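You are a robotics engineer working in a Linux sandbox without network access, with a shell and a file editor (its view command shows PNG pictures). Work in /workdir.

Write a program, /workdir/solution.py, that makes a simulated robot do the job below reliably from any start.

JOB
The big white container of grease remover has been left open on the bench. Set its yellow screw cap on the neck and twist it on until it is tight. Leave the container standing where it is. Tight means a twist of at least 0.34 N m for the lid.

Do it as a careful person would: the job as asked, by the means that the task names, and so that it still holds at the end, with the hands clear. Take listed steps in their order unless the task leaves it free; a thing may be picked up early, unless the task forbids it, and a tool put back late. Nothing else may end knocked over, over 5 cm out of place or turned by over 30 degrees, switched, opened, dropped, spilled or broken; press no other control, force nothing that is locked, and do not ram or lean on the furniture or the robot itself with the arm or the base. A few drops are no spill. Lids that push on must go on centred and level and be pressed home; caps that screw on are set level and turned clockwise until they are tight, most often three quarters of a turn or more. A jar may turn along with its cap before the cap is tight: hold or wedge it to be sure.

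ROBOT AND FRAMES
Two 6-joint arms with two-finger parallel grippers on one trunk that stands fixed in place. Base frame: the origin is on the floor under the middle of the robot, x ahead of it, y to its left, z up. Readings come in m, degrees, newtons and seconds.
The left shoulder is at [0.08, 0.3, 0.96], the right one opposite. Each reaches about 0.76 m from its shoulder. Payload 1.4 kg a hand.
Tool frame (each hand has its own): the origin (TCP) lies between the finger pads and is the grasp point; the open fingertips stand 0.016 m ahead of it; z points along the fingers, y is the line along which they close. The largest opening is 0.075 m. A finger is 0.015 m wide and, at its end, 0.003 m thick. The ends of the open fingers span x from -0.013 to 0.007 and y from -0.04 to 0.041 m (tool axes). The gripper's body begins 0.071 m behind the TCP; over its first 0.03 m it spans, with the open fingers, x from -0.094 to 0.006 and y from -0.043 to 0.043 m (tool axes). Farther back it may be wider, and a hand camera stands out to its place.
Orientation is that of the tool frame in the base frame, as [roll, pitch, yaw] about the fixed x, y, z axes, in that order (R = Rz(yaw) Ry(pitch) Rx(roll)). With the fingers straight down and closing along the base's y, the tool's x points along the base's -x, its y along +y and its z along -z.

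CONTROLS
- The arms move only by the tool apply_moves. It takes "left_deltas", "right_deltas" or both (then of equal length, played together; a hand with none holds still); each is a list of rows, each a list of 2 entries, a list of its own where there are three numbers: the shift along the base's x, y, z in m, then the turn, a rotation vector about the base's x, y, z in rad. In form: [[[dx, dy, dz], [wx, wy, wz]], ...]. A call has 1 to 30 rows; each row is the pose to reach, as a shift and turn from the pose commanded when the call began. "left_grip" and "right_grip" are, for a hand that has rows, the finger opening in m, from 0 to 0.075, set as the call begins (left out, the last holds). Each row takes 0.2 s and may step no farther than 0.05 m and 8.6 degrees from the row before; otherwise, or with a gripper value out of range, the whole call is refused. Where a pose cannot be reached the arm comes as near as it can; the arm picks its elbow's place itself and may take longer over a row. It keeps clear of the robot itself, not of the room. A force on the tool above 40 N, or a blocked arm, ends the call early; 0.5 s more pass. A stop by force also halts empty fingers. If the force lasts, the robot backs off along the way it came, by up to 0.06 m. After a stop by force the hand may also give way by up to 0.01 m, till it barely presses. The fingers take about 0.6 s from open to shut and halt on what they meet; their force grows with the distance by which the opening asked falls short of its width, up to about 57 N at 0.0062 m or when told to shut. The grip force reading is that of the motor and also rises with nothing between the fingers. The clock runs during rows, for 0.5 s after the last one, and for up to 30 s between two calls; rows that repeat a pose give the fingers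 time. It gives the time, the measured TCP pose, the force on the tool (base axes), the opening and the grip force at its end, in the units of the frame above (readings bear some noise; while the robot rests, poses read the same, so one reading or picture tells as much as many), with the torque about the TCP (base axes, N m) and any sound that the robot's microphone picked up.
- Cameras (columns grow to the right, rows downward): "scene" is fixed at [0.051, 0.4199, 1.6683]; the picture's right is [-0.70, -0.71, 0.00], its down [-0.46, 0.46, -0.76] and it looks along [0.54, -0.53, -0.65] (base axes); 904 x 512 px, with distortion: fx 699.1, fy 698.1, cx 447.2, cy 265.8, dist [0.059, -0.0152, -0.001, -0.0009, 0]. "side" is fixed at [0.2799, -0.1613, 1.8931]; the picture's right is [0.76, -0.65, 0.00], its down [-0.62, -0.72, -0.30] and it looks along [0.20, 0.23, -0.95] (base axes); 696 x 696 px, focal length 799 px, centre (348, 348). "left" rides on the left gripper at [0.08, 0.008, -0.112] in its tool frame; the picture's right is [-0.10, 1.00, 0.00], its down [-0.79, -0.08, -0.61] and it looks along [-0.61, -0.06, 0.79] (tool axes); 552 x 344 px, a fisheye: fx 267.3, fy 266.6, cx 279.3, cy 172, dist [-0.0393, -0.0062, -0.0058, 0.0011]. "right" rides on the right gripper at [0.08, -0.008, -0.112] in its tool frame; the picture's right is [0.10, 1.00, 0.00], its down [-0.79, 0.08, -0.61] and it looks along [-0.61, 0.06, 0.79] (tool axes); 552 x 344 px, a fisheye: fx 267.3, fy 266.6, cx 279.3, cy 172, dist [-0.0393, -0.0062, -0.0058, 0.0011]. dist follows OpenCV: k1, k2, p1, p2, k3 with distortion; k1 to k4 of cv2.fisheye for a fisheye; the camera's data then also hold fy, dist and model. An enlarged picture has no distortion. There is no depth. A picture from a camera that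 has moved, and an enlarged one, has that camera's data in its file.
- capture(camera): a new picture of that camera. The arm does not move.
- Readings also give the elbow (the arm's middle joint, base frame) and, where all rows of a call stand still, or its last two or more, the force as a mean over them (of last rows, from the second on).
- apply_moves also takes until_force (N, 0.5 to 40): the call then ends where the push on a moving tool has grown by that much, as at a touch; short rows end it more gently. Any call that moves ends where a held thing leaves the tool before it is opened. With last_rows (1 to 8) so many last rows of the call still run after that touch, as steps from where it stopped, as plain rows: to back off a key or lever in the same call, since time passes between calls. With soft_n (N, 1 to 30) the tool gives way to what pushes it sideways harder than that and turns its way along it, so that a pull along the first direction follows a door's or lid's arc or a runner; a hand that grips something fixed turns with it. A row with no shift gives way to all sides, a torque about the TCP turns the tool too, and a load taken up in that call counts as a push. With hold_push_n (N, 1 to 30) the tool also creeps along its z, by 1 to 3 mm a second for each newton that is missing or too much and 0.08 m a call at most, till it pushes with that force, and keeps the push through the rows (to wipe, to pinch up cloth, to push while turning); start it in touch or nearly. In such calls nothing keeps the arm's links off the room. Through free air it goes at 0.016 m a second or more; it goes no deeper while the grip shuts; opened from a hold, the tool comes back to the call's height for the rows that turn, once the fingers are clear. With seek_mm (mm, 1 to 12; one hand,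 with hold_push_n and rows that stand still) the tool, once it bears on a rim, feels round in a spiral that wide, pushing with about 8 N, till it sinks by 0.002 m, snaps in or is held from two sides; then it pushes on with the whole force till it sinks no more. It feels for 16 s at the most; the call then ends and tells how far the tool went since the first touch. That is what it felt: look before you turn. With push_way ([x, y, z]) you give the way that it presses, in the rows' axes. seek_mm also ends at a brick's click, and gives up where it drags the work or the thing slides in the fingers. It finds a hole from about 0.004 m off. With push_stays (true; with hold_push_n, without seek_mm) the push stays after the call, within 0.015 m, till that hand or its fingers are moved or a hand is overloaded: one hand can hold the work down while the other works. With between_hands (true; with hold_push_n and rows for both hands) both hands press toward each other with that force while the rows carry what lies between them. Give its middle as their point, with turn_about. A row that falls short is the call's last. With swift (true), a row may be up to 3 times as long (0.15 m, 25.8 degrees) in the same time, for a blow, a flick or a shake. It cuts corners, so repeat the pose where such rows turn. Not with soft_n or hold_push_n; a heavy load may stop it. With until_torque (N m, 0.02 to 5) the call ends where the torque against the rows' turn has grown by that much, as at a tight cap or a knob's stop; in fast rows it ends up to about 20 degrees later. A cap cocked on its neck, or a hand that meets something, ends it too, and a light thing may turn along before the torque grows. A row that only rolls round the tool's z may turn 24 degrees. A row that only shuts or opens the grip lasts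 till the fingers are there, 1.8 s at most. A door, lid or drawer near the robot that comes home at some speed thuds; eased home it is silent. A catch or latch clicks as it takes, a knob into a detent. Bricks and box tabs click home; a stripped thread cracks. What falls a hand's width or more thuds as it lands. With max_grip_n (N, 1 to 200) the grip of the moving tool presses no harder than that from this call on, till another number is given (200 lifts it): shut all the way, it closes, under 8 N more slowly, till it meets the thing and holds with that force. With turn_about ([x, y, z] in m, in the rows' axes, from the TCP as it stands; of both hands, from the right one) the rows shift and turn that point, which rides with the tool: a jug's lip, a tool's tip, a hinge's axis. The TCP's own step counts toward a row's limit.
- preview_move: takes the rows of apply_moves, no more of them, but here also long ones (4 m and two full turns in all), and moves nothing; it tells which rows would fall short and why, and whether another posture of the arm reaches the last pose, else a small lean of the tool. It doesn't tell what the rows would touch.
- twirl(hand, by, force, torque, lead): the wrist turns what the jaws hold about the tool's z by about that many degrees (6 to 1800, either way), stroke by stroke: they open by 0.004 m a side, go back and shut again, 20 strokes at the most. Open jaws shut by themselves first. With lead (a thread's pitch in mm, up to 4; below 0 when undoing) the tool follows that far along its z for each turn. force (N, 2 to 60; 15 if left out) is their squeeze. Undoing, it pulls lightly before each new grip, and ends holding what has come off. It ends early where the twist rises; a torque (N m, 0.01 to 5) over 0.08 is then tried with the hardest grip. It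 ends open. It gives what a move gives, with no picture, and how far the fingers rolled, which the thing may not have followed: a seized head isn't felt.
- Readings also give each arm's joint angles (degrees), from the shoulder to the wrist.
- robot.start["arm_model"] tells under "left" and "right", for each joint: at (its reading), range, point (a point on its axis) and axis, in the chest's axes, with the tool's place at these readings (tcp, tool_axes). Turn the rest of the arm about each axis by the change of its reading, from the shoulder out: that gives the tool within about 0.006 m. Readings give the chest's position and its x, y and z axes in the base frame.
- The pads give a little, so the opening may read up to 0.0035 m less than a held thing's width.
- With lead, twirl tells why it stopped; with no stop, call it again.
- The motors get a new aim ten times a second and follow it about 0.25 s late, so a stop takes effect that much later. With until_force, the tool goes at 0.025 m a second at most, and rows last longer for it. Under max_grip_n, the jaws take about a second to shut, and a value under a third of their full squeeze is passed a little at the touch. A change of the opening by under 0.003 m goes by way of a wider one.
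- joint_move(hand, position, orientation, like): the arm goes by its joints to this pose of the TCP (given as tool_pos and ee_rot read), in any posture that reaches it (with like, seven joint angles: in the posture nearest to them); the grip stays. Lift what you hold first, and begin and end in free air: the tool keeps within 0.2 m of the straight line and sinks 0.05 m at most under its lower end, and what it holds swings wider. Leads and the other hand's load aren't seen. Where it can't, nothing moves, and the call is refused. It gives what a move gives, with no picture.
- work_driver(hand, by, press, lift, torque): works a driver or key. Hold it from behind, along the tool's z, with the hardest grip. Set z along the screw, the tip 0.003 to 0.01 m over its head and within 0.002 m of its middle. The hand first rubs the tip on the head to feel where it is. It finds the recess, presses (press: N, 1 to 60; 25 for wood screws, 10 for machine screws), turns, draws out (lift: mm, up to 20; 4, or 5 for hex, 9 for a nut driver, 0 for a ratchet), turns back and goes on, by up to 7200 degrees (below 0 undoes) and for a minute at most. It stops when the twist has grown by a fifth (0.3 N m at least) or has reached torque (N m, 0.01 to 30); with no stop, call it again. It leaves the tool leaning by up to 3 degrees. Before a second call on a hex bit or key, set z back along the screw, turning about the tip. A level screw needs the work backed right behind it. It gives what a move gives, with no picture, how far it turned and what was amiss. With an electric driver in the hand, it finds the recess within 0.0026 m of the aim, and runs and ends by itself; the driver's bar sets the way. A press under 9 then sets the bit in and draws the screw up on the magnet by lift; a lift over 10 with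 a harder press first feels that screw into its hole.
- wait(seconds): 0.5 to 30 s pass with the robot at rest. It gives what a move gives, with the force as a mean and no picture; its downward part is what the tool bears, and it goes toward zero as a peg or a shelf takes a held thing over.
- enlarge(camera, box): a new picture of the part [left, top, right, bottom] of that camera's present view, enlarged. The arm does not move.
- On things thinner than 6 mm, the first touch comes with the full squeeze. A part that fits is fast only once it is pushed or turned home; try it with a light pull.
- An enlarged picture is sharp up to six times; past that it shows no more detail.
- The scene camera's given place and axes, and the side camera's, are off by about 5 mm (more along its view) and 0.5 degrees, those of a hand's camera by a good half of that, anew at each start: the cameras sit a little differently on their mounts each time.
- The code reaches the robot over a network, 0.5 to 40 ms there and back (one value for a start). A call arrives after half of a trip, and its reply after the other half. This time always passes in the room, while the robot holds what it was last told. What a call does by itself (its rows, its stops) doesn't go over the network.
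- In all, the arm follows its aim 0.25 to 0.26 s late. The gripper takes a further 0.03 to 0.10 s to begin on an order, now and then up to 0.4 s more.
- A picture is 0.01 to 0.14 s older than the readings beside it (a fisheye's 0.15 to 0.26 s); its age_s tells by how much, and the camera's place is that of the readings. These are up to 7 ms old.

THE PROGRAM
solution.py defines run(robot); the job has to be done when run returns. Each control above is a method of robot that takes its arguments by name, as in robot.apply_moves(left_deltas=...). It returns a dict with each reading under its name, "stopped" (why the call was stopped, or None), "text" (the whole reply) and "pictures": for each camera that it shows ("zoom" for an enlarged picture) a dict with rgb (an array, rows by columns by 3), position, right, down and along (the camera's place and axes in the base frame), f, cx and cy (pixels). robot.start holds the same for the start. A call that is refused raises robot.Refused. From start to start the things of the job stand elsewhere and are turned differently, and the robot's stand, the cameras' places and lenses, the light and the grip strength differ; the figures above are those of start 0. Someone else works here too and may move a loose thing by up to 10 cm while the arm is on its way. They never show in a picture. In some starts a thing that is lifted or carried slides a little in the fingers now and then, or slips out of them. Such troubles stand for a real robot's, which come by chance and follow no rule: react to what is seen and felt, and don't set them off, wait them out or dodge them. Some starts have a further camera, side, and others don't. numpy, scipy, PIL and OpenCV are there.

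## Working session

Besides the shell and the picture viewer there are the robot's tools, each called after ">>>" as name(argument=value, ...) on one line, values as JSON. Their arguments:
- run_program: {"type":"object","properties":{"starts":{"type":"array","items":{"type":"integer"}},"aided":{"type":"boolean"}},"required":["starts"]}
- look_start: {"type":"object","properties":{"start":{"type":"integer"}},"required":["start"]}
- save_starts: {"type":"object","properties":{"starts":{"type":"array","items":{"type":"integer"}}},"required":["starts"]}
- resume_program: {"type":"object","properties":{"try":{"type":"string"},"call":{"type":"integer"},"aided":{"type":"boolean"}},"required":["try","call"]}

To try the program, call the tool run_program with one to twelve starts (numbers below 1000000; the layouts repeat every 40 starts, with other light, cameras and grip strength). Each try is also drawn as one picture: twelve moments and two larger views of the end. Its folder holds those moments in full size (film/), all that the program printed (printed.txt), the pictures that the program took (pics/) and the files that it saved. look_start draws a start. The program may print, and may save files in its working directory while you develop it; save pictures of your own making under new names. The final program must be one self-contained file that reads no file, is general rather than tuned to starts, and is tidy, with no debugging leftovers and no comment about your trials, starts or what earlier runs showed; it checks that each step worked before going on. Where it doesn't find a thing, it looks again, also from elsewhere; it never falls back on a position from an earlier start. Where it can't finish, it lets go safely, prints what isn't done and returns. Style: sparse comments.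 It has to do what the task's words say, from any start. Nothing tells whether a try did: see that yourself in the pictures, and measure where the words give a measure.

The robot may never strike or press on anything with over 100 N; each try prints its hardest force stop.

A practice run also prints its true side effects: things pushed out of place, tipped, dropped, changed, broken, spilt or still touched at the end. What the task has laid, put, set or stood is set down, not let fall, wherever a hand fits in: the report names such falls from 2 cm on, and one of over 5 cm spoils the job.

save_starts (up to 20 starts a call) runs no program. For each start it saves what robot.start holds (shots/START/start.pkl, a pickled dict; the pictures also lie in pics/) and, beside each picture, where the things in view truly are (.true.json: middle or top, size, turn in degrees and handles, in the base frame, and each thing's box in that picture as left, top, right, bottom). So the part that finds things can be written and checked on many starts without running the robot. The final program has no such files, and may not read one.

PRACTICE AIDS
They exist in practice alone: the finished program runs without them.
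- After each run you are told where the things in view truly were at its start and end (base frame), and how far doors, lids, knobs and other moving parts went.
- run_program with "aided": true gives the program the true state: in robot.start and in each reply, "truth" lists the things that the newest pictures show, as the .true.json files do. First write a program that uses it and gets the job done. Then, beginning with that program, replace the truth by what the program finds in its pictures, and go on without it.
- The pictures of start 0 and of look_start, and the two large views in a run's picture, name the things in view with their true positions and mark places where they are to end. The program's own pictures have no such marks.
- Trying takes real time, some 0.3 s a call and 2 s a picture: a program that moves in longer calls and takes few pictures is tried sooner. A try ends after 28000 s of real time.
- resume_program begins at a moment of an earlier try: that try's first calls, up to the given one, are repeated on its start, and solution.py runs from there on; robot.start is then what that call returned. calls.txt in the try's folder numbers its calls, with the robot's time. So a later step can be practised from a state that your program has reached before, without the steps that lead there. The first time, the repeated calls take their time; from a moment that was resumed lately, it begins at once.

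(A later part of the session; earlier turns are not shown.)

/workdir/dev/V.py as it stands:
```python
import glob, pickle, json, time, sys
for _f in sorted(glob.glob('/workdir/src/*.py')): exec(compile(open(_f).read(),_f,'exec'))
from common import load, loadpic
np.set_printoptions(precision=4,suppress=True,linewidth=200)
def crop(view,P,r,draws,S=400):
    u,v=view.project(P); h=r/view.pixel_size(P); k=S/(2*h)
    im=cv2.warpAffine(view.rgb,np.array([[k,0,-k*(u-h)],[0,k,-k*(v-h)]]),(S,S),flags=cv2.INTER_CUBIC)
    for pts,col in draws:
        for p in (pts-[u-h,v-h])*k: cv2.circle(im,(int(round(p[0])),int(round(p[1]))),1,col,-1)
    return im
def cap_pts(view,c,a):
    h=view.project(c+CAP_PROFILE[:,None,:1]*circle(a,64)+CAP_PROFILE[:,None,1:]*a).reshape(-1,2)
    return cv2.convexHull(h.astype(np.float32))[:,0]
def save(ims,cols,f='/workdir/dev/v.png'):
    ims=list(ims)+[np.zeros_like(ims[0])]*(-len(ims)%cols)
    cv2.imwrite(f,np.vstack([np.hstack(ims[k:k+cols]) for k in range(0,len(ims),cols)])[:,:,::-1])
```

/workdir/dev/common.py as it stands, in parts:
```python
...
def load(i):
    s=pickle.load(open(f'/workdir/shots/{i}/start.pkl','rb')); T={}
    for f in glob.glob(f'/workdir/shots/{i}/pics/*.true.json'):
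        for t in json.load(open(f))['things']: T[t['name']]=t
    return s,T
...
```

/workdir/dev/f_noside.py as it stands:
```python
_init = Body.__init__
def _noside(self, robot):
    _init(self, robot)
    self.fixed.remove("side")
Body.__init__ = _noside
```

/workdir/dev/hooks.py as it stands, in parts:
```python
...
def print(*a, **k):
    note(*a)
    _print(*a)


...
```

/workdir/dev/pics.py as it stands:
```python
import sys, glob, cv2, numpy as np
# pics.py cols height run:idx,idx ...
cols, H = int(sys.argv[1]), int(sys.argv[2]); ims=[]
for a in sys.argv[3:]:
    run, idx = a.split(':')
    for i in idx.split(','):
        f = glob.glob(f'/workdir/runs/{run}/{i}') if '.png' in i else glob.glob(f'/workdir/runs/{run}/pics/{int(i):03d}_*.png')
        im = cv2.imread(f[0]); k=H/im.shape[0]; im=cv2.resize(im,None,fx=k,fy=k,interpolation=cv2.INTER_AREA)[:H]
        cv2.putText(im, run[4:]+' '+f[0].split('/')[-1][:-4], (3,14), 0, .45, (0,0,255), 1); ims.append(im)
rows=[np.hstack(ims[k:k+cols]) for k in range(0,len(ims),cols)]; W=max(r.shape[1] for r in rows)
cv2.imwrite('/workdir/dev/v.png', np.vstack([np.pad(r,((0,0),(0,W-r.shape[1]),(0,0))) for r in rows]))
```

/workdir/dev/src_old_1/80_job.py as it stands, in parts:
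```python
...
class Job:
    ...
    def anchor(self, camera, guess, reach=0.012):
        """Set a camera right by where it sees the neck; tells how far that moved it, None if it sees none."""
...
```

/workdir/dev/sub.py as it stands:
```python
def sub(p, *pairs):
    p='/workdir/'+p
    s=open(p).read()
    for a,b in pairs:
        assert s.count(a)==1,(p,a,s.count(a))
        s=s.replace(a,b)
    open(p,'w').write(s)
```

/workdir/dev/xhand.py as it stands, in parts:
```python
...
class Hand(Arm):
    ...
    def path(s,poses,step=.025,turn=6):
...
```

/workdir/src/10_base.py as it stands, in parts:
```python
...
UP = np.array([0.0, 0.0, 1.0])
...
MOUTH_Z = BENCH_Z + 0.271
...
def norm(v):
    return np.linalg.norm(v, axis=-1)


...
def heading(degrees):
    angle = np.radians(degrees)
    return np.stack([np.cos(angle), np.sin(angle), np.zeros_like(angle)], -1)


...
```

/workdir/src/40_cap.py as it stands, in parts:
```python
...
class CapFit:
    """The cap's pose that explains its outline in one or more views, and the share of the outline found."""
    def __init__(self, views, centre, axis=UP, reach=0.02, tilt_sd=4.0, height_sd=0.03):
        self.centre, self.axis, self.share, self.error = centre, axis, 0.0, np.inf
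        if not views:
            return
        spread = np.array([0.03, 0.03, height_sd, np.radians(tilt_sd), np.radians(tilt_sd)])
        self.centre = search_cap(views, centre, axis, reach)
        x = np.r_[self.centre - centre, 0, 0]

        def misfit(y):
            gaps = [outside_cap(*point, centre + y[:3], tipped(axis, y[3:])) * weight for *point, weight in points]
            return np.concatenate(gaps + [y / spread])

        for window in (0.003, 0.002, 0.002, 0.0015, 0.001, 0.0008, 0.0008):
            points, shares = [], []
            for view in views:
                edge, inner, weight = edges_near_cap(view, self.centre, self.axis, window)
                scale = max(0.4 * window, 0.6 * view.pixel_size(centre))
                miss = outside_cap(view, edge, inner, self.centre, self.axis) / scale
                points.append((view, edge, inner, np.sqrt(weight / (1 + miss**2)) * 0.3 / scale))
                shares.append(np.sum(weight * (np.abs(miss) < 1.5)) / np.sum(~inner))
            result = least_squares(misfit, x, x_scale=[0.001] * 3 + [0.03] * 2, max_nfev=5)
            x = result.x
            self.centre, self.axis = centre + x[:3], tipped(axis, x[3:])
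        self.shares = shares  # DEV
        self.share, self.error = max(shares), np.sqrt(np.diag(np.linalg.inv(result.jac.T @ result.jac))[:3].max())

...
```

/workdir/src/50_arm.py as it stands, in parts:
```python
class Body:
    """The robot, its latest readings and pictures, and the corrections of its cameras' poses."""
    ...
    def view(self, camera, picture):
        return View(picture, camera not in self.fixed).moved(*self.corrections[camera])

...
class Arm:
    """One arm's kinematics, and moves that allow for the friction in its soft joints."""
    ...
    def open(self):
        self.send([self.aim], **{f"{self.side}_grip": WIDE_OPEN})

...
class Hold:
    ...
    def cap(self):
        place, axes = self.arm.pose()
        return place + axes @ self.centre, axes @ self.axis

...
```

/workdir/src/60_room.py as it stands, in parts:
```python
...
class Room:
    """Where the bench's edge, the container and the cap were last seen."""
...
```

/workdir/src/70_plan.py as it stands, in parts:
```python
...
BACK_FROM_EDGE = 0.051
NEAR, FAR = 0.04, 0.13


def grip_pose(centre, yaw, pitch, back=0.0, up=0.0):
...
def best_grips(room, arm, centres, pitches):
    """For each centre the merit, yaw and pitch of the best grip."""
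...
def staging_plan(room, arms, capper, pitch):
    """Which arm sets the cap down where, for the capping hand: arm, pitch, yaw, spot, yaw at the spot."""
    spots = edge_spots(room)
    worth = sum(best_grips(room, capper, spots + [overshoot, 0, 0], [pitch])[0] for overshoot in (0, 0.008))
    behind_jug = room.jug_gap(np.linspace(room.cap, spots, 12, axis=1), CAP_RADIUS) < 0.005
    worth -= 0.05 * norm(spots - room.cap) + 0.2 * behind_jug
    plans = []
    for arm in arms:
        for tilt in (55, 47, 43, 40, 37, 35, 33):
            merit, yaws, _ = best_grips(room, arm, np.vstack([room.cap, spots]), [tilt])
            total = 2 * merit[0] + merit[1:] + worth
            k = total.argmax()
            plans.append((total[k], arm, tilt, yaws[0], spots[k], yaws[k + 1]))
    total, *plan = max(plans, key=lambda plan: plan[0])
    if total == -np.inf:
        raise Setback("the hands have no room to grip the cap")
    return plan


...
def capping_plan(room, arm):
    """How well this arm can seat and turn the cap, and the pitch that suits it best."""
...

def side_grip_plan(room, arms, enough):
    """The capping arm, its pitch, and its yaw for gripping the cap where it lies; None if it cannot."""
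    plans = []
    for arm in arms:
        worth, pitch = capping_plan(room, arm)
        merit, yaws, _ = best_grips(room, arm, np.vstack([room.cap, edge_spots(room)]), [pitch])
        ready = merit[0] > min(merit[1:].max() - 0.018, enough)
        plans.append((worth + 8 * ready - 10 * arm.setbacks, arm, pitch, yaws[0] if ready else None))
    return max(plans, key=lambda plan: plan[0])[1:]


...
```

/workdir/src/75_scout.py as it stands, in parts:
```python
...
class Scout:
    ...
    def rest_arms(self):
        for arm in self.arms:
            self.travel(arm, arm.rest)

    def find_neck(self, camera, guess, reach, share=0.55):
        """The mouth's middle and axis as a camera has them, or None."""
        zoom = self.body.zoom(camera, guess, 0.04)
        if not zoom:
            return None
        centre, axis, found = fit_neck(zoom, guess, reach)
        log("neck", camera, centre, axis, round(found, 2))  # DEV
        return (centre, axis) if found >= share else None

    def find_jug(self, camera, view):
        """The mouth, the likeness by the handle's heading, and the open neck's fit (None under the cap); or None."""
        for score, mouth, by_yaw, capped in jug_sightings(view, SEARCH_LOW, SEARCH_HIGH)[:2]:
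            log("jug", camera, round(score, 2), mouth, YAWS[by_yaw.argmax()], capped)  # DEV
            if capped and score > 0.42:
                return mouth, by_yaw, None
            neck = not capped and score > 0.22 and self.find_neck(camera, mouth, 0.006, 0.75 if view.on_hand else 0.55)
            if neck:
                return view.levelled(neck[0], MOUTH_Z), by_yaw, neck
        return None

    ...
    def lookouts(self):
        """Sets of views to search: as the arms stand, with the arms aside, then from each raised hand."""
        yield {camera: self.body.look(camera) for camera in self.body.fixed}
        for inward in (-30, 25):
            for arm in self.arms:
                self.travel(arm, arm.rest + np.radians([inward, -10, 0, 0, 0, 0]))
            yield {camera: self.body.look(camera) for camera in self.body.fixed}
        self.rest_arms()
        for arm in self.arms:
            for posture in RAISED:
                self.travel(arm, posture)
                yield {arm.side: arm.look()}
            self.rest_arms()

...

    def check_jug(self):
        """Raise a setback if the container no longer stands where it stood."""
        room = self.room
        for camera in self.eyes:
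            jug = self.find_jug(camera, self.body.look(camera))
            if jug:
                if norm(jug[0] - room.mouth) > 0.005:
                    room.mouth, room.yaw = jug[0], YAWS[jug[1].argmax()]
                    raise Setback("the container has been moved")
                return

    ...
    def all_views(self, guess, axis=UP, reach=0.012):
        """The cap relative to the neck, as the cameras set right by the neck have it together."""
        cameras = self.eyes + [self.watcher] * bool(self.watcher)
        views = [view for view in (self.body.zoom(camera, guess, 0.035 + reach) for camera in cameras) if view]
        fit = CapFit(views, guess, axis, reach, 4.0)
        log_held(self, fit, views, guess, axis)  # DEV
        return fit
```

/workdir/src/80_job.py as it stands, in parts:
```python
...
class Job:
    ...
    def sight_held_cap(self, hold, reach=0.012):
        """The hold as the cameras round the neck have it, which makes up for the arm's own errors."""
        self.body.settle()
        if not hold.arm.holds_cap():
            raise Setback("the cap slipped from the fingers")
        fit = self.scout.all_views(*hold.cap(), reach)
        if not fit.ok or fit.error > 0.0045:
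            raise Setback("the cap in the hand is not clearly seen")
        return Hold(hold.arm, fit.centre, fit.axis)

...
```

```bash
cd /workdir; grep -H -B1 "neck scene\|neck side" runs/04*/log.txt runs/03*/log.txt | awk '/neck s/ && $NF>0.54 && $NF<0.8 {print prev; print} {prev=$0}' | cut -c1-170 | head -90
```

```text
runs/042_start18/log.txt-  > jug side 0.65 [0.7475 0.105  1.071 ] 258 False
runs/042_start18/log.txt:  > neck side [0.7469 0.1065 1.0706] [0.0002 0.     1.    ] 0.77
runs/042_start87/log.txt-  > jug scene 0.4 [ 0.65  -0.02   1.071] 18 False
runs/042_start87/log.txt:  > neck scene [ 0.6512 -0.0212  1.0695] [-0.0009 -0.0005  1.    ] 0.79
runs/043_start150/log.txt-  > jug scene 0.38 [0.62  0.23  1.071] 72 False
runs/043_start150/log.txt:  > neck scene [0.6449 0.1546 1.1135] [-0.      0.0001  1.    ] 0.56
runs/031_start17/log.txt-  > jug side 0.65 [ 0.63  -0.035  1.071] 312 False
runs/031_start17/log.txt:  > neck side [ 0.6269 -0.0307  1.0423] [-0.0005  0.0005  1.    ] 0.72
runs/031_start17/log.txt-  > jug side 0.54 [ 0.63  -0.035  1.071] 318 False
runs/031_start17/log.txt:  > neck side [ 0.6319 -0.0354  1.071 ] [-0.0005  0.0005  1.    ] 0.72
runs/031_start17/log.txt-  > jug side 0.54 [ 0.63  -0.035  1.071] 318 False
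runs/031_start17/log.txt:  > neck side [ 0.6319 -0.0354  1.071 ] [-0.0005  0.0005  1.    ] 0.72
runs/031_start17/log.txt-  > jug side 0.54 [ 0.63  -0.035  1.071] 312 False
runs/031_start17/log.txt:  > neck side [ 0.6319 -0.0354  1.071 ] [-0.0005  0.0005  1.    ] 0.72
runs/031_start17/log.txt-  > jug side 0.54 [ 0.63  -0.035  1.071] 312 False
runs/031_start17/log.txt:  > neck side [ 0.6319 -0.0354  1.071 ] [-0.0005  0.0005  1.    ] 0.72
runs/031_start17/log.txt-  > jug side 0.54 [ 0.63  -0.035  1.071] 312 False
runs/031_start17/log.txt:  > neck side [ 0.6319 -0.0354  1.071 ] [-0.0005  0.0005  1.    ] 0.72
runs/031_start17/log.txt-  > jug side 0.54 [ 0.63  -0.035  1.071] 312 False
runs/031_start17/log.txt:  > neck side [ 0.6319 -0.0354  1.071 ] [-0.0005  0.0005  1.    ] 0.72
runs/031_start21/log.txt-  > jug side 0.63 [ 0.6475 -0.04    1.071 ] 42 False
runs/031_start21/log.txt:  > neck side [ 0.6533 -0.0494  1.0302] [ 0.0004 -0.0006  1.    ] 0.7
runs/031_start21/log.txt-  > jug side 0.61 [ 0.65  -0.04   1.071] 42 False
runs/031_start21/log.txt:  > neck side [ 0.648  -0.0404  1.071 ] [ 0.0004 -0.0007  1.    ] 0.66
runs/031_start21/log.txt-  > jug side 0.6 [ 0.65  -0.04   1.071] 42 False
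runs/031_start21/log.txt:  > neck side [ 0.648  -0.0404  1.0711] [ 0.0005 -0.0007  1.    ] 0.67
runs/031_start21/log.txt-  > jug side 0.6 [ 0.65  -0.04   1.071] 42 False
runs/031_start21/log.txt:  > neck side [ 0.648  -0.0404  1.0711] [ 0.0005 -0.0007  1.    ] 0.67
runs/031_start21/log.txt-  > jug side 0.6 [ 0.65  -0.04   1.071] 42 False
runs/031_start21/log.txt:  > neck side [ 0.648  -0.0404  1.071 ] [ 0.0005 -0.0007  1.    ] 0.68
runs/031_start21/log.txt-  > jug side 0.59 [ 0.65  -0.04   1.071] 42 False
runs/031_start21/log.txt:  > neck side [ 0.648  -0.0404  1.071 ] [ 0.0005 -0.0007  1.    ] 0.67
runs/031_start21/log.txt-  > jug side 0.6 [ 0.65  -0.04   1.071] 42 False
runs/031_start21/log.txt:  > neck side [ 0.648  -0.0404  1.071 ] [ 0.0005 -0.0007  1.    ] 0.67
runs/031_start24/log.txt-  > jug side 0.64 [0.5875 0.14   1.071 ] 198 False
runs/031_start24/log.txt:  > neck side [0.5985 0.1397 1.0253] [0.0009 0.     1.    ] 0.57
runs/031_start24/log.txt-  > jug side 0.57 [0.585 0.14  1.071] 198 False
runs/031_start24/log.txt:  > neck side [0.5842 0.1389 1.0711] [0.001 0.    1.   ] 0.57
runs/031_start24/log.txt-  > jug side 0.57 [0.585 0.14  1.071] 198 False
runs/031_start24/log.txt:  > neck side [0.5842 0.1389 1.0711] [0.001 0.    1.   ] 0.57
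runs/031_start24/log.txt-  > jug side 0.56 [0.585 0.14  1.071] 198 False
runs/031_start24/log.txt:  > neck side [0.5842 0.1389 1.0711] [0.001 0.    1.   ] 0.57
runs/031_start24/log.txt-  > jug side 0.56 [0.585 0.14  1.071] 198 False
runs/031_start24/log.txt:  > neck side [0.5842 0.1389 1.0711] [0.001 0.    1.   ] 0.57
runs/031_start24/log.txt-  > jug side 0.54 [0.585 0.14  1.071] 198 False
runs/031_start24/log.txt:  > neck side [0.5842 0.1389 1.0711] [0.001 0.    1.   ] 0.57
runs/031_start24/log.txt-  > jug side 0.54 [0.585 0.14  1.071] 198 False
runs/031_start24/log.txt:  > neck side [0.5842 0.1389 1.0712] [0.001 0.    1.   ] 0.57
runs/031_start28/log.txt-  > jug side 0.62 [0.735 0.08  1.071] 186 False
runs/031_start28/log.txt:  > neck side [0.7565 0.0876 1.0172] [0.0009 0.0002 1.    ] 0.6
runs/031_start28/log.txt-  > jug side 0.63 [0.735 0.08  1.071] 186 False
runs/031_start28/log.txt:  > neck side [0.7562 0.0875 1.0181] [0.0009 0.0002 1.    ] 0.61
runs/032_start45/log.txt-  > jug side 0.65 [0.7525 0.0975 1.071 ] 78 False
runs/032_start45/log.txt:  > neck side [0.7828 0.0957 0.9797] [0.0005 0.0001 1.    ] 0.64
runs/032_start45/log.txt-  > jug side 0.51 [0.7525 0.0975 1.071 ] 90 False
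runs/032_start45/log.txt:  > neck side [0.7517 0.0963 1.0697] [0.0005 0.     1.    ] 0.61
runs/032_start45/log.txt-  > jug side 0.51 [0.7525 0.0975 1.071 ] 90 False
runs/032_start45/log.txt:  > neck side [0.7514 0.0963 1.0704] [0.0005 0.     1.    ] 0.6
runs/032_start45/log.txt-  > jug side 0.51 [0.7525 0.0975 1.071 ] 90 False
runs/032_start45/log.txt:  > neck side [0.7516 0.0963 1.0699] [0.0005 0.0001 1.    ] 0.6
runs/032_start45/log.txt-  > jug side 0.51 [0.7525 0.0975 1.071 ] 90 False
runs/032_start45/log.txt:  > neck side [0.7511 0.0963 1.0713] [0.0005 0.0001 1.    ] 0.6
runs/032_start45/log.txt-  > jug side 0.52 [0.7525 0.0975 1.071 ] 90 False
runs/032_start45/log.txt:  > neck side [0.7513 0.0963 1.0708] [0.0005 0.     1.    ] 0.61
runs/032_start45/log.txt-  > jug side 0.51 [0.7525 0.0975 1.071 ] 90 False
runs/032_start45/log.txt:  > neck side [0.751  0.0963 1.0715] [0.0005 0.     1.    ] 0.61
runs/032_start45/log.txt-  > jug side 0.48 [0.7525 0.0975 1.071 ] 66 False
runs/032_start45/log.txt:  > neck side [0.7513 0.0963 1.0707] [0.0005 0.     1.    ] 0.6
runs/032_start45/log.txt-  > jug side 0.51 [0.7525 0.0975 1.071 ] 90 False
runs/032_start45/log.txt:  > neck side [0.7513 0.0963 1.0709] [0.0005 0.     1.    ] 0.6
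runs/032_start45/log.txt-  > jug side 0.51 [0.7525 0.0975 1.071 ] 90 False
runs/032_start45/log.txt:  > neck side [0.7512 0.0963 1.0711] [0.0005 0.     1.    ] 0.61
runs/032_start45/log.txt-  > jug side 0.52 [0.7525 0.0975 1.071 ] 90 False
runs/032_start45/log.txt:  > neck side [0.7512 0.0963 1.0711] [0.0005 0.     1.    ] 0.61
runs/032_start45/log.txt-  > jug side 0.51 [0.7525 0.0975 1.071 ] 90 False
runs/032_start45/log.txt:  > neck side [0.751  0.0963 1.0717] [0.0005 0.     1.    ] 0.61
runs/032_start45/log.txt-  > jug side 0.49 [0.7525 0.0975 1.071 ] 66 False
runs/032_start45/log.txt:  > neck side [0.7512 0.0963 1.0712] [0.0005 0.0001 1.    ] 0.6
runs/032_start45/log.txt-  > jug side 0.51 [0.7525 0.0975 1.071 ] 90 False
runs/032_start45/log.txt:  > neck side [0.751  0.0963 1.0717] [0.0005 0.0001 1.    ] 0.6
runs/032_start45/log.txt-  > jug side 0.51 [0.7525 0.0975 1.071 ] 90 False
runs/032_start45/log.txt:  > neck side [0.7514 0.0963 1.0706] [0.0005 0.     1.    ] 0.61
runs/032_start45/log.txt-  > jug side 0.52 [0.7525 0.0975 1.071 ] 90 False
runs/032_start45/log.txt:  > neck side [0.7514 0.0963 1.0706] [0.0005 0.     1.    ] 0.61
runs/032_start45/log.txt-  > jug side 0.51 [0.7525 0.0975 1.071 ] 90 False
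runs/032_start45/log.txt:  > neck side [0.7513 0.0963 1.0707] [0.0005 0.0001 1.    ] 0.61
runs/032_start45/log.txt-  > jug side 0.48 [0.7525 0.0975 1.071 ] 66 False
runs/032_start45/log.txt:  > neck side [0.7509 0.0963 1.0712] [0.0005 0.0001 1.    ] 0.59
runs/032_start45/log.txt-  > jug side 0.51 [0.7525 0.0975 1.071 ] 90 False
runs/032_start45/log.txt:  > neck side [0.7509 0.0963 1.0713] [0.0005 0.0001 1.    ] 0.59
```

```bash
cd /workdir; head -30 runs/043_start180/log.txt | cut -c1-200; cat runs/043_start180/pics/000_scene.json; echo; for f in runs/043*/log.txt; do echo $f; grep -m1 survey $f; grep -m1 "^t" $f | sed 's/.*lid/lid/'; done; python dev/pics.py 1 512 043_start180:0
```

```text
  > jug scene 0.52 [0.745  0.0775 1.071 ] 72 False
  > neck scene [0.7284 0.0916 1.086 ] [-0.0004  0.0005  1.    ] 0.9
  > survey 0.5520000000000003 [0.7433 0.0792 1.071 ] 72 False [ 0.7599 -0.1439  0.811 ] ['scene']
  > plan left 2 None
Setback: the hands have no room to grip the cap.
  > jug scene 0.52 [0.745  0.0775 1.071 ] 72 False
  > neck scene [0.7434 0.0791 1.0709] [-0.0003  0.0004  1.    ] 0.89
  > survey 0.5520000000000003 [0.7433 0.0792 1.071 ] 72 False [ 0.7597 -0.1437  0.811 ] ['scene']
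  > plan left 2 None
Setback: the hands have no room to grip the cap.
  > jug scene 0.52 [0.745  0.0775 1.071 ] 72 False
  > neck scene [0.7435 0.0791 1.0709] [-0.0003  0.0004  1.    ] 0.89
  > survey 0.5520000000000003 [0.7433 0.0792 1.071 ] 72 False [ 0.7596 -0.1435  0.811 ] ['scene']
  > plan left 2 None
Setback: the hands have no room to grip the cap.
  > jug scene 0.52 [0.745  0.0775 1.071 ] 72 False
  > neck scene [0.7434 0.0791 1.0709] [-0.0003  0.0004  1.    ] 0.88
  > survey 0.5520000000000003 [0.7433 0.0792 1.071 ] 72 False [ 0.7592 -0.1433  0.811 ] ['scene']
  > plan left 2 None
Setback: the hands have no room to grip the cap.
  > jug scene 0.52 [0.745  0.0775 1.071 ] 78 False
  > neck scene [0.7435 0.0791 1.0709] [-0.0003  0.0003  1.    ] 0.88
  > survey 0.5520000000000003 [0.7433 0.0792 1.071 ] 78 False [ 0.7591 -0.1431  0.811 ] ['scene']
  > plan left 2 None
Setback: the hands have no room to grip the cap.
  > jug scene 0.52 [0.745  0.0775 1.071 ] 78 False
  > neck scene [0.7434 0.0791 1.0709] [-0.0002  0.0003  1.    ] 0.89
  > survey 0.5520000000000003 [0.7433 0.0792 1.071 ] 78 False [ 0.759 -0.143  0.811] ['scene']
  > plan left 2 None
Setback: the hands have no room to grip the cap.
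{"position": [0.1804, 0.5461, 1.6368], "right": [-0.8299, -0.5579, 0.0], "down": [-0.3951, 0.5877, -0.706], "along": [0.3939, -0.5859, -0.7082], "f": 518.8, "cx": 447.2, "cy": 265.8, "fy": 518.0, "dist": [0.059, -0.0152, -0.001, -0.0009, 0], "model": "radial", "age_s": 0.082}
runs/043_start144/log.txt
  > survey 0.48000000000000015 [0.5876 0.1382 1.071 ] 198 False [0.5827 0.0121 0.811 ] ['scene']
lid [0.58 0.011 0.811] y-90.0 t0 jug[0.586 0.138] y-163.0 t0  
runs/043_start150/log.txt
  > survey 0.5280000000000002 [0.6197 0.2406 1.071 ] 78 False [0.6279 0.0027 0.811 ] ['scene']
lid [0.63 0.01 0.811] y-90.0 t0 jug[0.623 0.248] y76.0 t0  
runs/043_start159/log.txt
  > survey 0.47600000000000015 [0.6074 0.0915 1.071 ] 108 False [ 0.6376 -0.1378  0.811 ] ['scene']
lid [0.646 -0.14 0.811] y-90.0 t0 jug[0.613 0.09] y101.0 t0  
runs/043_start173/log.txt
  > survey 0.5240000000000002 [0.5837 0.0016 1.071 ] 282 False [ 0.6226 -0.2065  0.811 ] ['scene']
lid [0.63 -0.201 0.811] y-90.0 t0 jug[0.59 0.006] y-79.0 t0  
runs/043_start177/log.txt
  > survey 0.5440000000000003 [ 0.6416 -0.038   1.071 ] 312 False [ 0.6442 -0.1963  0.811 ] ['scene']
lid [0.63 -0.188 0.811] y-90.0 t0 jug[0.631 -0.032] y-46.0 t0  
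runs/043_start180/log.txt
  > survey 0.5520000000000003 [0.7433 0.0792 1.071 ] 72 False [ 0.7599 -0.1439  0.811 ] ['scene']
runs/043_start187/log.txt
  > survey 0.48200000000000015 [0.6036 0.2512 1.071 ] 90 False [ 0.5838 -0.0108  0.811 ] ['scene']
lid [0.58 0.004 0.811] y-90.0 t0 jug[0.602 0.263] y93.0 t0  
runs/043_start211/log.txt
  > survey 0.5380000000000003 [0.589  0.2819 1.071 ] 84 False [0.6366 0.0509 0.811 ] ['scene']
lid [0.63 0.057 0.811] y-90.0 t0 jug[0.586 0.285] y87.0 t0  
runs/043_start235/log.txt
  > survey 0.5320000000000003 [0.7138 0.0673 1.071 ] 156 False [ 0.6315 -0.1753  0.811 ] ['scene']
lid [0.63 -0.176 0.811] y-90.0 t0 jug[0.709 0.068] y159.0 t0  
runs/043_start238/log.txt
  > survey 0.5360000000000003 [0.7491 0.1469 1.071 ] 126 False [ 0.6428 -0.1022  0.811 ] ['scene']
lid [0.63 -0.093 0.811] y-90.0 t0 jug[0.741 0.153] y124.0 t0  
runs/043_start245/log.txt
  > survey 0.5320000000000003 [0.757  0.0897 1.071 ] 78 False [0.6319 0.0205 0.811 ] ['scene']
lid [0.63 0.033 0.811] y-90.0 t0 jug[0.754 0.102] y78.0 t0  
runs/043_start87/log.txt
  > survey 0.49200000000000016 [ 0.6477 -0.0142  1.071 ] 18 False [ 0.5912 -0.1698  0.811 ] ['scene']
lid [0.58 -0.18 0.811] y-90.0 t0 jug[0.641 -0.022] y16.0 t0  
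```

```bash
cd /workdir/dev; cat t33.py; python - <<'E'
from common import *
for i in range(40):
    s,T=load(i)
    L=[v for k,v in T.items() if k.startswith('lid')][0]; J=[v for k,v in T.items() if k.startswith('grease')][0]
    print(i,L['centre'][:2],J['centre'][:2],J['yaw'])
E
```

```text
from V import *
from multiprocessing import Pool
log=lambda *a:None
class R: pass
Body.dev=lambda *a:None
def one(i):
    s,T=load(i); r=R(); r.start=s; b=Body(r); A={k:Arm(b,k) for k in ('left','right')}
    room=Room(); d=T.get('tool drawer'); room.edge=d['handles'][0][0]+.023 if d else .58; j=T['grease remover container']
    room.mouth=np.r_[j['centre'][:2],MOUTH_Z]; room.yaw=j['yaw']; room.cap=np.array(T['lid']['centre'])
    out=f'{i:2d}'; t=time.time()
    def route(arm,goal,ob,name):
        p=free_route(room,arm,goal,ob); G=room.gaps(arm.balls(p),ob); return f' {name} n{len(p)} jug {G[1].min()*1e3:.0f}/{G[1,-1]*1e3:.0f} all {G.min()*1e3:.0f}'
    try:
        a,ph,y=side_grip_plan(room,list(A.values()),.085)
        if y is None:
            aa,tilt,y0,spot,y1=staging_plan(room,A.values(),a,ph); oo=A['left' if aa.side=='right' else 'right']
            out+=route(aa,aa.reach(*viewing_pose(room.cap,y0,tilt,FAR)),oo.balls(oo.rest),'stage')
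            room.cap=spot+[.003,-.003,0]
        for k in (0,1):
            a,ph,y=side_grip_plan(room,list(A.values()),.055)
            if y is None: break
            other=A['left' if a.side=='right' else 'right']
            path=level_route(room,a,grip_pose(room.cap,y,ph,up=.11),standoff_pose(room.mouth,a.facing(room.mouth),ph),other.balls(other.rest))
            stroke = a.solve(*grip_pose(room.mouth, a.facing(room.mouth) + np.array([-30, 0, 30]), ph))[0]
            busy=a.balls(np.vstack([path[::3],stroke,a.solve(*viewing_pose(room.cap,y,ph,FAR))[0]]))
            W=watching_postures(room,other,a.facing(room.mouth),busy,[s['pictures'][c]['position'] for c in ('scene','side')]); 
            out+=' |'+a.side[0]+route(other,W[0],a.balls(a.rest),'watch')+route(a,a.reach(*viewing_pose(room.cap,y,ph,FAR)),other.balls(W[0]),'pick')
            a.setbacks+=1
    except (Setback,IndexError,TypeError) as e: out+=' '+str(e)
    return out+f' {time.time()-t:.0f}s'
if __name__=='__main__':
    print('\n'.join(Pool(2).map(one,range(40))))
0 [0.58, -0.046] [0.601, 0.112] 92.0
1 [0.63, 0.13] [0.672, 0.284] 116.0
2 [0.619, -0.14] [0.695, 0.095] -58.0
3 [0.58, 0.051] [0.702, 0.258] 83.0
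4 [0.667, -0.09] [0.744, 0.12] 173.0
5 [0.63, 0.033] [0.754, 0.102] 78.0
6 [0.661, -0.09] [0.64, 0.129] -160.0
7 [0.58, -0.18] [0.641, -0.022] 16.0
8 [0.7, -0.09] [0.601, 0.138] -62.0
9 [0.63, -0.243] [0.63, -0.05] -132.0
10 [0.63, -0.022] [0.695, 0.166] -140.0
11 [0.63, 0.057] [0.586, 0.285] 87.0
12 [0.68, -0.283] [0.656, -0.075] -169.0
13 [0.63, -0.201] [0.59, 0.006] -79.0
14 [0.54, -0.09] [0.611, 0.083] -128.0
15 [0.63, -0.146] [0.68, 0.02] 103.0
16 [0.665, -0.09] [0.649, 0.123] -17.0
17 [0.63, -0.188] [0.631, -0.032] -46.0
18 [0.665, -0.09] [0.751, 0.104] -103.0
19 [0.68, -0.213] [0.69, 0.028] -167.0
20 [0.727, -0.14] [0.718, 0.082] 74.0
21 [0.63, -0.296] [0.649, -0.037] 42.0
22 [0.63, -0.076] [0.73, 0.136] -47.0
23 [0.728, -0.09] [0.722, 0.083] -3.0
24 [0.58, 0.011] [0.586, 0.138] -163.0
25 [0.58, 0.028] [0.564, 0.216] -77.0
26 [0.63, 0.009] [0.677, 0.249] -173.0
27 [0.58, 0.004] [0.602, 0.263] 93.0
28 [0.68, -0.075] [0.743, 0.077] -175.0
29 [0.726, -0.14] [0.663, 0.078] -168.0
30 [0.63, 0.01] [0.623, 0.248] 76.0
31 [0.535, -0.09] [0.671, 0.123] -167.0
32 [0.63, -0.083] [0.709, 0.103] 170.0
33 [0.683, -0.14] [0.639, 0.065] -84.0
34 [0.68, -0.091] [0.654, 0.1] -96.0
35 [0.63, -0.176] [0.709, 0.068] 159.0
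36 [0.63, 0.08] [0.688, 0.312] -39.0
37 [0.63, 0.034] [0.658, 0.223] 61.0
38 [0.63, -0.093] [0.741, 0.153] 124.0
39 [0.646, -0.14] [0.613, 0.09] 101.0
```

```bash
cd /workdir/dev; cat > t41.py <<'E'
from V import *
from multiprocessing import Pool
log=lambda *a:None
class R: pass
Body.dev=lambda *a:None
def one(i):
    s,T=load(i); r=R(); r.start=s; b=Body(r); A={k:Arm(b,k) for k in ('left','right')}
    out=f'{i:2d} {T["lid"]["centre"][:2]}'
    for dx in (0,.01,.02,.03,.04):
        room=Room(); d=T.get('tool drawer'); room.edge=(d['handles'][0][0]+.023 if d else .58)+dx; j=T['grease remover container']
        room.mouth=np.r_[j['centre'][:2],MOUTH_Z]+[dx,0,0]; room.yaw=j['yaw']; room.cap=np.array(T['lid']['centre'])+[dx,0,0]
        try:
            a,ph,y=side_grip_plan(room,list(A.values()),.085)
            out+=f' | {a.side[0]}{ph} w{capping_plan(room,a)[0]:.0f}'
            if y is None:
                aa,tilt,y0,spot,y1=staging_plan(room,A.values(),a,ph); out+=f' st {aa.side[0]}{tilt}'
        except Setback as e: out+=' FAIL'
    return out
if __name__=='__main__':
    print('\n'.join(Pool(2).map(one,[4,5,8,12,18,19,20,22,23,28,29,33,34,38])))
E
python t41.py; cd ..; for f in runs/03[3-9]*/log.txt runs/04[0-2]*/log.txt; do python - $f <<'E'
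import sys,re,numpy as np
t=open(sys.argv[1]).read()
m=re.search(r'survey (\S+) \[(.*?)\] \S+ \S+ \[(.*?)\] \[.side',t); l=re.search(r'lid \[(\S+) (\S+) 0.811\].*?jug\[(\S+) (\S+)\]',t)
if m and l: print(*(1e3*(np.r_[np.array(m[3].split(),float)[:2],np.array(m[2].split(),float)[:2]]-np.array(l.groups(),float))).round().astype(int),end=' | ')
E
done
```

```text
 4 [0.667, -0.09] | l2 w68 st r47 | l2 w52 st r43 | l2 w21 st r43 | l2 w1 st r43 | l2 w-22 st r40
 5 [0.63, 0.033] | l2 w31 st r40 | l2 w16 st r37 | l2 w-22 st r37 | l2 w-22 st r33 | l2 w-22 st r33
 8 [0.7, -0.09] | l8 w87 st r40 | l8 w87 st r37 | l8 w87 st r35 | l8 w87 st r33 | l8 w87 FAIL
12 [0.68, -0.283] | r8 w88 st r47 | r8 w88 st r47 | r8 w88 st r47 | r5 w85 st r43 | r5 w83 st r40
18 [0.665, -0.09] | l2 w52 st r47 | l2 w21 st r43 | l2 w1 st r43 | l2 w-22 st r43 | l2 w-22 st r40
19 [0.68, -0.213] | l2 w78 st r47 | l2 w74 st r47 | l2 w68 st r43 | l2 w59 st r43 | l2 w26 FAIL
20 [0.727, -0.14] | l2 w74 st r37 | l2 w70 st r35 | l2 w61 FAIL | l2 w31 FAIL | l2 w16 FAIL
22 [0.63, -0.076] | l2 w75 st r47 | l2 w68 st r47 | l2 w55 st r47 | l2 w36 st r47 | l2 w5 st r43
23 [0.728, -0.09] | l2 w70 st r33 | l2 w57 FAIL | l2 w43 FAIL | l2 w10 FAIL | l2 w-2 FAIL
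28 [0.68, -0.075] | l2 w52 st r40 | l2 w21 st r37 | l2 w-4 st r37 | l2 w-22 st r33 | l2 w-22 st r33
29 [0.726, -0.14] | l8 w88 st r37 | l8 w88 st r35 | l8 w86 st r33 | l5 w85 FAIL | l2 w82 FAIL
33 [0.683, -0.14] | l8 w88 st r43 | l8 w88 st r43 | l8 w88 st r43 | l8 w88 st r40 | l8 w86 st r37
34 [0.68, -0.091] | l8 w88 st r43 | l8 w88 st r40 | l8 w88 st r37 | l8 w88 st r35 | l5 w85 st r33
38 [0.63, -0.093] | l2 w72 st r55 | l2 w68 st r47 | l2 w54 st r47 | l2 w26 st r47 | l2 w6 st r43
-4 0 -4 1 | -13 -6 -12 -5 | 0 3 -1 1 | -5 -3 -6 -3 | 0 -4 0 -3 | -1 -6 -1 -5 | -7 -1 -5 1 | 4 -3 4 -3 | -8 -3 -8 -3 | -2 -1 -2 -1 | 0 -2 -2 -1 | -3 5 -2 4 | -7 5 -5 4 | 2 3 2 2 | 0 2 -1 2 | 1 -10 0 -8 | -1 -1 0 0 | 2 4 0 3 | 5 1 4 2 | -2 0 -2 0 | 0 2 -1 2 | 2 -1 1 -1 | 1 2 0 1 | 6 1 4 0 | -7 5 -5 4 | 2 3 2 2 | 1 -10 0 -8 | -4 1 -4 3 | 0 2 -1 2 | 1 2 0 1 | -7 5 -5 4 | 2 3 2 2 | 1 -10 0 -8 | -4 1 -4 3 | 0 2 -1 2 | 1 2 0 1 | -7 5 -5 4 | 2 3 2 2 | 1 -10 0 -8 | -4 1 -4 3 | 0 2 -1 2 | 1 2 0 1 | -11 9 -5 4 | 36 -7 -4 3 | 
```

```bash
cd /workdir; for f in runs/03[1-9]*/log.txt runs/04[0-3]*/log.txt; do python - $f <<'E'
import sys,re,numpy as np
t=open(sys.argv[1]).read()
n=int(re.search(r'start(\d+)',sys.argv[1])[1])
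if n%40 in (4,5,18,20,22,23,28,35,38):
    m=re.search(r'survey (\S+) \[(.*?)\]',t); k=re.search(r'turning (\S+) (\S+) (\S+)\n(.*\n){1,4}?.*calibrate (.*)',t); l=re.search(r'jug\[(\S+) (\S+)\]',t)
    if k: print(sys.argv[1][5:-8], n%40, 'err', l and round(1e3*(float(m[2].split()[0])-float(l[1]))), 'p',k[1], 'span',round(float(k[2])-float(k[3])), 'strokes',t.count('> stroke'), k[5], t.count('Setback'), 'Done' in t)
E
done
```

```text
032_start44 4 err -2 p 3 span 60 strokes 6 left [-5.  12.4  0.8] [ 1.2 -3.6  5.7 -2.5  5.   0.9] [ 2.2 -0.6  0.2  1.4 -0.2] 0 True
032_start45 5 err -3 p 1 span 50 strokes 7 left [ 9.5  6.8 -7.7] [-0.   1.5 -0.6  3.8 -0.5  1. ] [-1.9  0.4 -0.1 -1.1  0.2] 3 True
032_start58 18 err 6 p 1 span 45 strokes 6 left [  8.3 -15.   -9.6] [-1.5  4.6 -5.   4.9 -5.1 -1.1] [-3.3  1.  -0.2 -2.7  0.4] 0 True
032_start60 20 err 2 p 5 span 60 strokes 5 left [-3.6 12.7  1.3] [ 1.4 -2.2  3.  -2.3  3.9  2.7] [ 1.3 -0.6  0.1  0.7 -0.2] 0 True
032_start62 22 err 5 p 8 span 60 strokes 5 left [-0.4 -6.2 -0.4] [-0.9 -0.5  1.1 -0.5 -1.   2.2] [-0.2  0.1 -0.  -0.1  0. ] 0 True
032_start63 23 err 3 p 5 span 60 strokes 6 left [ 2.   7.6 -3.6] [ 0.4 -0.1  0.9  0.4  1.8  0.8] [-0.1 -0.1 -0.  -0.1 -0. ] 0 True
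032_start68 28 err 4 p 1 span 45 strokes 7 left [-0.1 -4.8 -4.7] [-0.3  1.4 -2.1  0.7 -2.6  0.1] [-1.1  0.4 -0.1 -1.   0.1] 0 True
032_start75 35 err -5 p 8 span 60 strokes 6 left [-1.4 -2.7  2.7] [ 0.1  0.1  0.3  2.5  1.2 -0.6] [-0.2  0.1 -0.  -0.5  0.1] 0 True
032_start78 38 err 0 p 5 span 60 strokes 6 left [-0.6 -1.2  3.7] [ 0.  -0.3  0.9 -0.5  0.9  1.3] [ 0.2 -0.   0.   0.3 -0.1] 2 True
033_start45 5 err -1 p 1 span 50 strokes 6 left [ 2.5 -5.2 -8.7] [-0.6  2.4 -2.   3.9 -2.4  0.8] [-1.3  0.4 -0.1 -0.9  0.1] 0 True
034_start777764 4 err None p 1 span 60 strokes 5 left [-1.7  9.3  5.7] [ 0.4 -1.8  2.5 -1.2  3.4  0.7] [ 1.  -0.4  0.1  0.6 -0. ] 0 True
035_start108 28 err -2 p 1 span 55 strokes 6 left [-1.7 -1.4  2.3] [ 0.6 -0.5  0.   1.5  0.8  0.1] [-0.1  0.1 -0.  -0.3  0.1] 0 True
035_start84 4 err -2 p 3 span 60 strokes 6 left [-2.9  6.   1.8] [ 0.4 -1.4  1.9 -1.7  2.1  0.6] [ 0.8 -0.3  0.   0.4 -0.1] 0 True
042_start18 18 err -4 p 1 span 55 strokes 5 left [11.5 -6.5 -1.2] [-0.4  2.3 -2.3  5.6 -0.9 -0.4] [-2.9  0.8 -0.2 -1.6  0.4] 0 True
042_start4 4 err 4 p 1 span 60 strokes 6 left [-3.8 -9.7 -1.3] [ 0.2 -0.7  0.1  0.2 -0.2  0.5] [0.2 0.1 0.  0.  0. ] 0 True
042_start85 5 err 4 p 1 span 45 strokes 7 left [  7.  -20.1  -6.7] [-1.8  4.5 -6.4  6.3 -4.1  1.3] [-3.2  1.1 -0.2 -1.9  0.4] 0 True
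043_start235 35 err 5 p 8 span 60 strokes 6 left [  3.5 -10.2  -5.4] [-0.7  2.7 -3.3  2.9 -3.  -1.7] [-1.9  0.8 -0.2 -1.5  0.3] 0 True
043_start245 5 err 3 p 1 span 45 strokes 6 left [  7.3 -14.9  -6.1] [-0.6  4.9 -6.9  6.1 -4.   1. ] [-2.9  1.  -0.2 -1.7  0.3] 0 True
```

```bash
cd /workdir; python - <<'E'
import glob,re,numpy as np
rows=[]
for f in sorted(glob.glob('runs/03[1-9]*/log.txt')+glob.glob('runs/04[0-3]*/log.txt')):
    for m in re.finditer(r'held (\w+) \[(.*?)\] \[(.*?)\] tilt.*? err (\S+) .*?lid (rel\[(.*?)\]|\[.*?\])',open(f).read()):
        if not m[6]: continue
        sh=np.array(m[2].split(),float); e=np.array(m[3].split(),float)-np.array(m[6].split(),float)
        rows.append((f[5:-8],sh,e,float(m[4]),np.array(m[6].split(),float)))
print(len(rows))
for lo,hi in ((0,.05),(.05,.1),(.1,.15),(.15,.2),(.2,.3),(.3,.5),(.5,2)):
    R=[r for r in rows if len(r[1])>1 and lo<=np.sort(r[1])[-2]<hi and r[1].max()>.35]
    if R:
        E=np.array([np.linalg.norm(r[2][:2]) for r in R]); print(lo,hi,len(R),np.percentile(E,[50,90,100]).round(1),sorted(set(r[0] for r in R))[:8])
for r in rows:
    if r[0]=='043_start238': print(r[1],r[2].round(1),r[3],r[4])
E
```

```text
880
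0 0.05 26 [ 2.6  9.3 13.3] ['032_start45', '042_start12', '042_start87', '043_start238']
0.05 0.1 43 [ 6.4 11.5 13.2] ['031_start24', '035_start80', '043_start159', '043_start173', '043_start238']
0.1 0.15 22 [0.9 1.3 5.9] ['031_start17', '031_start24', '032_start45', '035_start80', '035_start89', '042_start12', '042_start87', '043_start159']
0.15 0.2 14 [1.  4.7 5.3] ['032_start45', '032_start63', '035_start84', '042_start12', '042_start87', '043_start173']
0.2 0.3 22 [0.6 1.9 5.7] ['032_start45', '035_start116', '035_start119', '035_start84', '037_start3', '042_start12', '042_start87', '043_start150']
0.3 0.5 192 [ 1.2  2.5 17.6] ['031_start12', '031_start17', '031_start21', '031_start28', '031_start31', '031_start35', '032_start41', '032_start45']
0.5 2 516 [ 0.7  1.9 17.7] ['031_start0', '031_start12', '031_start20', '031_start21', '031_start23', '031_start24', '031_start31', '031_start35']
[0.   0.68] [ 1.   6.9 -1.8] 4.33 [-80.  12.  48.]
[0.06 0.6 ] [ 3.1  8.2 -4.2] 0.39 [ 0. -8. 39.]
[0.06 0.58] [ 3.   8.2 -4.7] 0.5 [-3. -6. 30.]
[0.06 0.59] [ 2.3  8.8 -4.6] 0.42 [-2. -7. 35.]
[0.07 0.6 ] [ 2.2  8.8 -4.8] 0.39 [-2. -7. 37.]
[0.07 0.58] [ 3.2  8.8 -5.1] 0.43 [-3. -7. 37.]
[0.05 0.6 ] [ 2.8 10.  -6.2] 0.45 [-2. -8. 24.]
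[0.05 0.62] [ 3.6 11.2 -7.4] 0.48 [-3. -9. 25.]
[0.03 0.6 ] [ 0.2 -0.4  0.1] 0.9 [ -2. -10.  25.]
[0.05 0.62] [ 3.4 11.7 -7.6] 0.53 [ -2. -10.  25.]
[0.03 0.62] [ 3.3 11.2 -7.2] 0.55 [ -2. -10.  46.]
[0.05 0.63] [ 3.6 11.7 -7.2] 0.45 [ -3. -10.  36.]
[0.05 0.63] [ 3.3 11.8 -7.2] 0.45 [ -3. -10.  35.]
[0.04 0.64] [ 3.2 12.9 -7.4] 0.45 [ -3. -11.  35.]
[0.05 0.63] [ 3.3 12.8 -7.7] 0.43 [ -3. -11.  37.]
[0.   0.63] [ 3.4 12.5 -7.8] 4.65 [ -3. -12.  25.]
[0.   0.76] [-0.6  0.4 -0.1] 5.14 [-81.  16.  41.]
[0.   0.71] [ 0.7 -0.2  0.6] 7.07 [ 1. -4. 55.]
[0.  0.7] [ 0.4  2.6 -2.5] 7.09 [-78.  13.  48.]
[0.   0.65] [ 0.5  0.1 -0.4] 9.77 [ 2. -5. 53.]
[0.   0.69] [ 0.3 -0.2 -0.2] 6.15 [-81.  13.  45.]
[0.   0.65] [ 2.5  5.7 -2.6] 2.1 [ 0. -7. 55.]
[0.05 0.66] [ 3.6  7.6 -2.9] 0.4 [-3. -6. 39.]
[0.06 0.66] [ 3.   7.9 -3. ] 0.36 [-3. -6. 36.]
[0.06 0.66] [ 3.2  7.8 -3.7] 0.38 [-3. -6. 35.]
[0.06 0.66] [ 3.4  7.7 -4. ] 0.38 [-3. -6. 35.]
[0.06 0.67] [ 3.7  7.5 -4.1] 0.38 [-3. -6. 35.]
[0.   0.64] [ 0.6 -0.2 -1. ] 10.24 [-2. -6. 24.]
[0.   0.77] [-0.2  2.9 -0.1] 7.81 [-80.  13.  49.]
[0.   0.73] [ 0.   2.8 -0.8] 5.59 [ 1. -6. 56.]
[0.   0.67] [ 0.6  2.5 -1.8] 12.37 [-80.  15.  47.]
[0.   0.62] [ 0.   0.9 -0.2] 14.51 [ 2. -4. 53.]
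[0.   0.59] [ 1.2  0.7 -1.1] 11.59 [-78.  12.  46.]
[0.01 0.53] [ 2.7  4.1 -1.8] 1.05 [ 1. -8. 56.]
[0.   0.57] [ 1.1  1.8 -0.8] 1.93 [-4. -4. 41.]
[0.08 0.55] [ 2.5  3.6 -1.4] 0.31 [-2. -2. 31.]
[0.05 0.55] [ 2.4  3.7 -1.9] 0.37 [-2. -2. 31.]
[0.07 0.55] [ 3.   4.  -2.4] 0.34 [-3. -2. 31.]
[0.03 0.55] [ 2.7  2.9 -1.9] 0.42 [-3. -1. 32.]
[0.06 0.55] [ 3.1  3.7 -1.6] 0.38 [-2. -2. 23.]
[0.07 0.55] [ 3.2  3.5 -1.8] 0.34 [-2. -2. 23.]
[0.   0.56] [ 1.9  0.9 -0.9] 2.12 [-2. -2. 45.]
[0.07 0.54] [ 3.6  3.7 -2.3] 0.33 [-3. -2. 30.]
[0.07 0.55] [ 3.9  4.2 -2.4] 0.35 [-4. -2. 30.]
[0.08 0.55] [ 3.3  3.8 -2.1] 0.32 [-3. -2. 35.]
[0.08 0.55] [ 3.3  3.8 -2.6] 0.29 [-3. -2. 34.]
[0.06 0.56] [ 4.   4.8 -2.3] 0.35 [-3. -3. 23.]
[0.06 0.55] [ 4.6  4.5 -3.5] 0.34 [-3. -3. 24.]
[0.06 0.56] [ 4.7  5.4 -3.4] 0.37 [-3. -4. 24.]
[0.06 0.56] [ 3.6  3.  -2.2] 0.36 [-3. -1. 23.]
[0.03 0.56] [ 3.7  4.4 -2.4] 0.4 [-3. -3. 41.]
[0.06 0.55] [ 4.4  4.8 -2.8] 0.32 [-4. -3. 32.]
[0.08 0.55] [ 4.4  4.9 -3.2] 0.32 [-4. -3. 31.]
[0.07 0.54] [ 4.2  4.9 -2.9] 0.32 [-4. -3. 31.]
[0.06 0.55] [ 4.3  4.8 -2.8] 0.33 [-4. -3. 32.]
[0.06 0.55] [ 4.9  5.  -3.2] 0.35 [-4. -3. 23.]
[0.   0.55] [ 2.9  2.2 -2.4] 11.21 [-5. -5. 24.]
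```

```bash
cd /workdir && python - <<'E'
import sys; sys.path.insert(0,'dev')
from sub import sub
sub('src/40_cap.py',
('''        self.centre, self.axis, self.share, self.error = centre, axis, 0.0, np.inf
''','''        self.centre, self.axis, self.shares, self.share, self.error = centre, axis, [], 0.0, np.inf
'''),
('''            points, shares = [], []
''','''            points, self.shares = [], []
'''),
('''                shares.append(np.sum''','''                self.shares.append(np.sum'''),
('''        self.shares = shares  # DEV
        self.share, self.error = max(shares),''','''        self.share, self.error = max(self.shares),'''))
sub('src/75_scout.py',
('''    def find_neck(self, camera, guess, reach, share=0.55):''','''    def find_neck(self, camera, guess, reach, share=0.55):'''),
('''0.75 if view.on_hand else 0.55)''','''0.75 if view.on_hand else 0.65)'''),
('''        fit = CapFit(views, guess, axis, reach, 4.0)
''','''        fit = CapFit(views, guess, axis, reach, 4.0)
        clear = [view for view, share in zip(views, fit.shares) if share > 0.1]
        if len(clear) < len(views):  # a blocked view only adds stray edges
            views = clear  # DEV
            fit = CapFit(clear, guess, axis, reach, 4.0)
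'''),
('''    def check_jug(self):
''','''    def allow_for_reach(self):
        """Where the work seems just out of reach, the fixed cameras are taken to have put it that much too far."""
        room = self.room
        for step in (-0.008, -0.008, -0.008, -0.008, 0.032):
            if in_reach(room, self.arms):
                return
            shift = step * heading(0)
            log("shift", step)  # DEV
            room.edge, room.mouth = room.edge + step, room.mouth + shift
            room.cap = None if room.cap is None else room.cap + shift
            self.caps = {camera: cap + shift for camera, cap in self.caps.items()}
            for camera in self.body.fixed:
                self.body.anchor(camera, room.mouth - shift, UP, room.mouth)

    def check_jug(self):
'''),
('''                self.rest_arms()
                return
        raise Trouble''','''                self.allow_for_reach()
                self.rest_arms()
                return
        raise Trouble'''))
sub('src/70_plan.py',
('''NEAR, FAR = 0.04, 0.13
''','''NEAR, FAR = 0.04, 0.13
STEEP_PITCHES = (55, 47, 43, 40, 37, 35, 33)
'''),
('''(55, 47, 43, 40, 37, 35, 33):
            merit''','''STEEP_PITCHES:
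            merit'''),
('''def side_grip_plan(''','''def in_reach(room, arms):
    """Whether a hand can work at the neck, and one can pick up a cap that lies far back."""
    return max(capping_plan(room, arm)[0] for arm in arms) > 22 and (
        room.cap is None or room.cap[0] < 0.69 or any(best_grips(room, arm, room.cap[None], STEEP_PITCHES)[0] > -np.inf for arm in arms))


def side_grip_plan('''))
sub('src/80_job.py',('fit.error > 0.0045','fit.error > 0.016'))
E
grep -n "STEEP" src/*.py; python dev/build.py dev/f_noside.py
```

```text
src/70_plan.py:4:STEEP_PITCHES = (55, 47, 43, 40, 37, 35, 33)
src/70_plan.py:74:        for tilt in STEEP_PITCHES:
src/70_plan.py:111:        room.cap is None or room.cap[0] < 0.69 or any(best_grips(room, arm, room.cap[None], STEEP_PITCHES)[0] > -np.inf for arm in arms))
1786 lines
```

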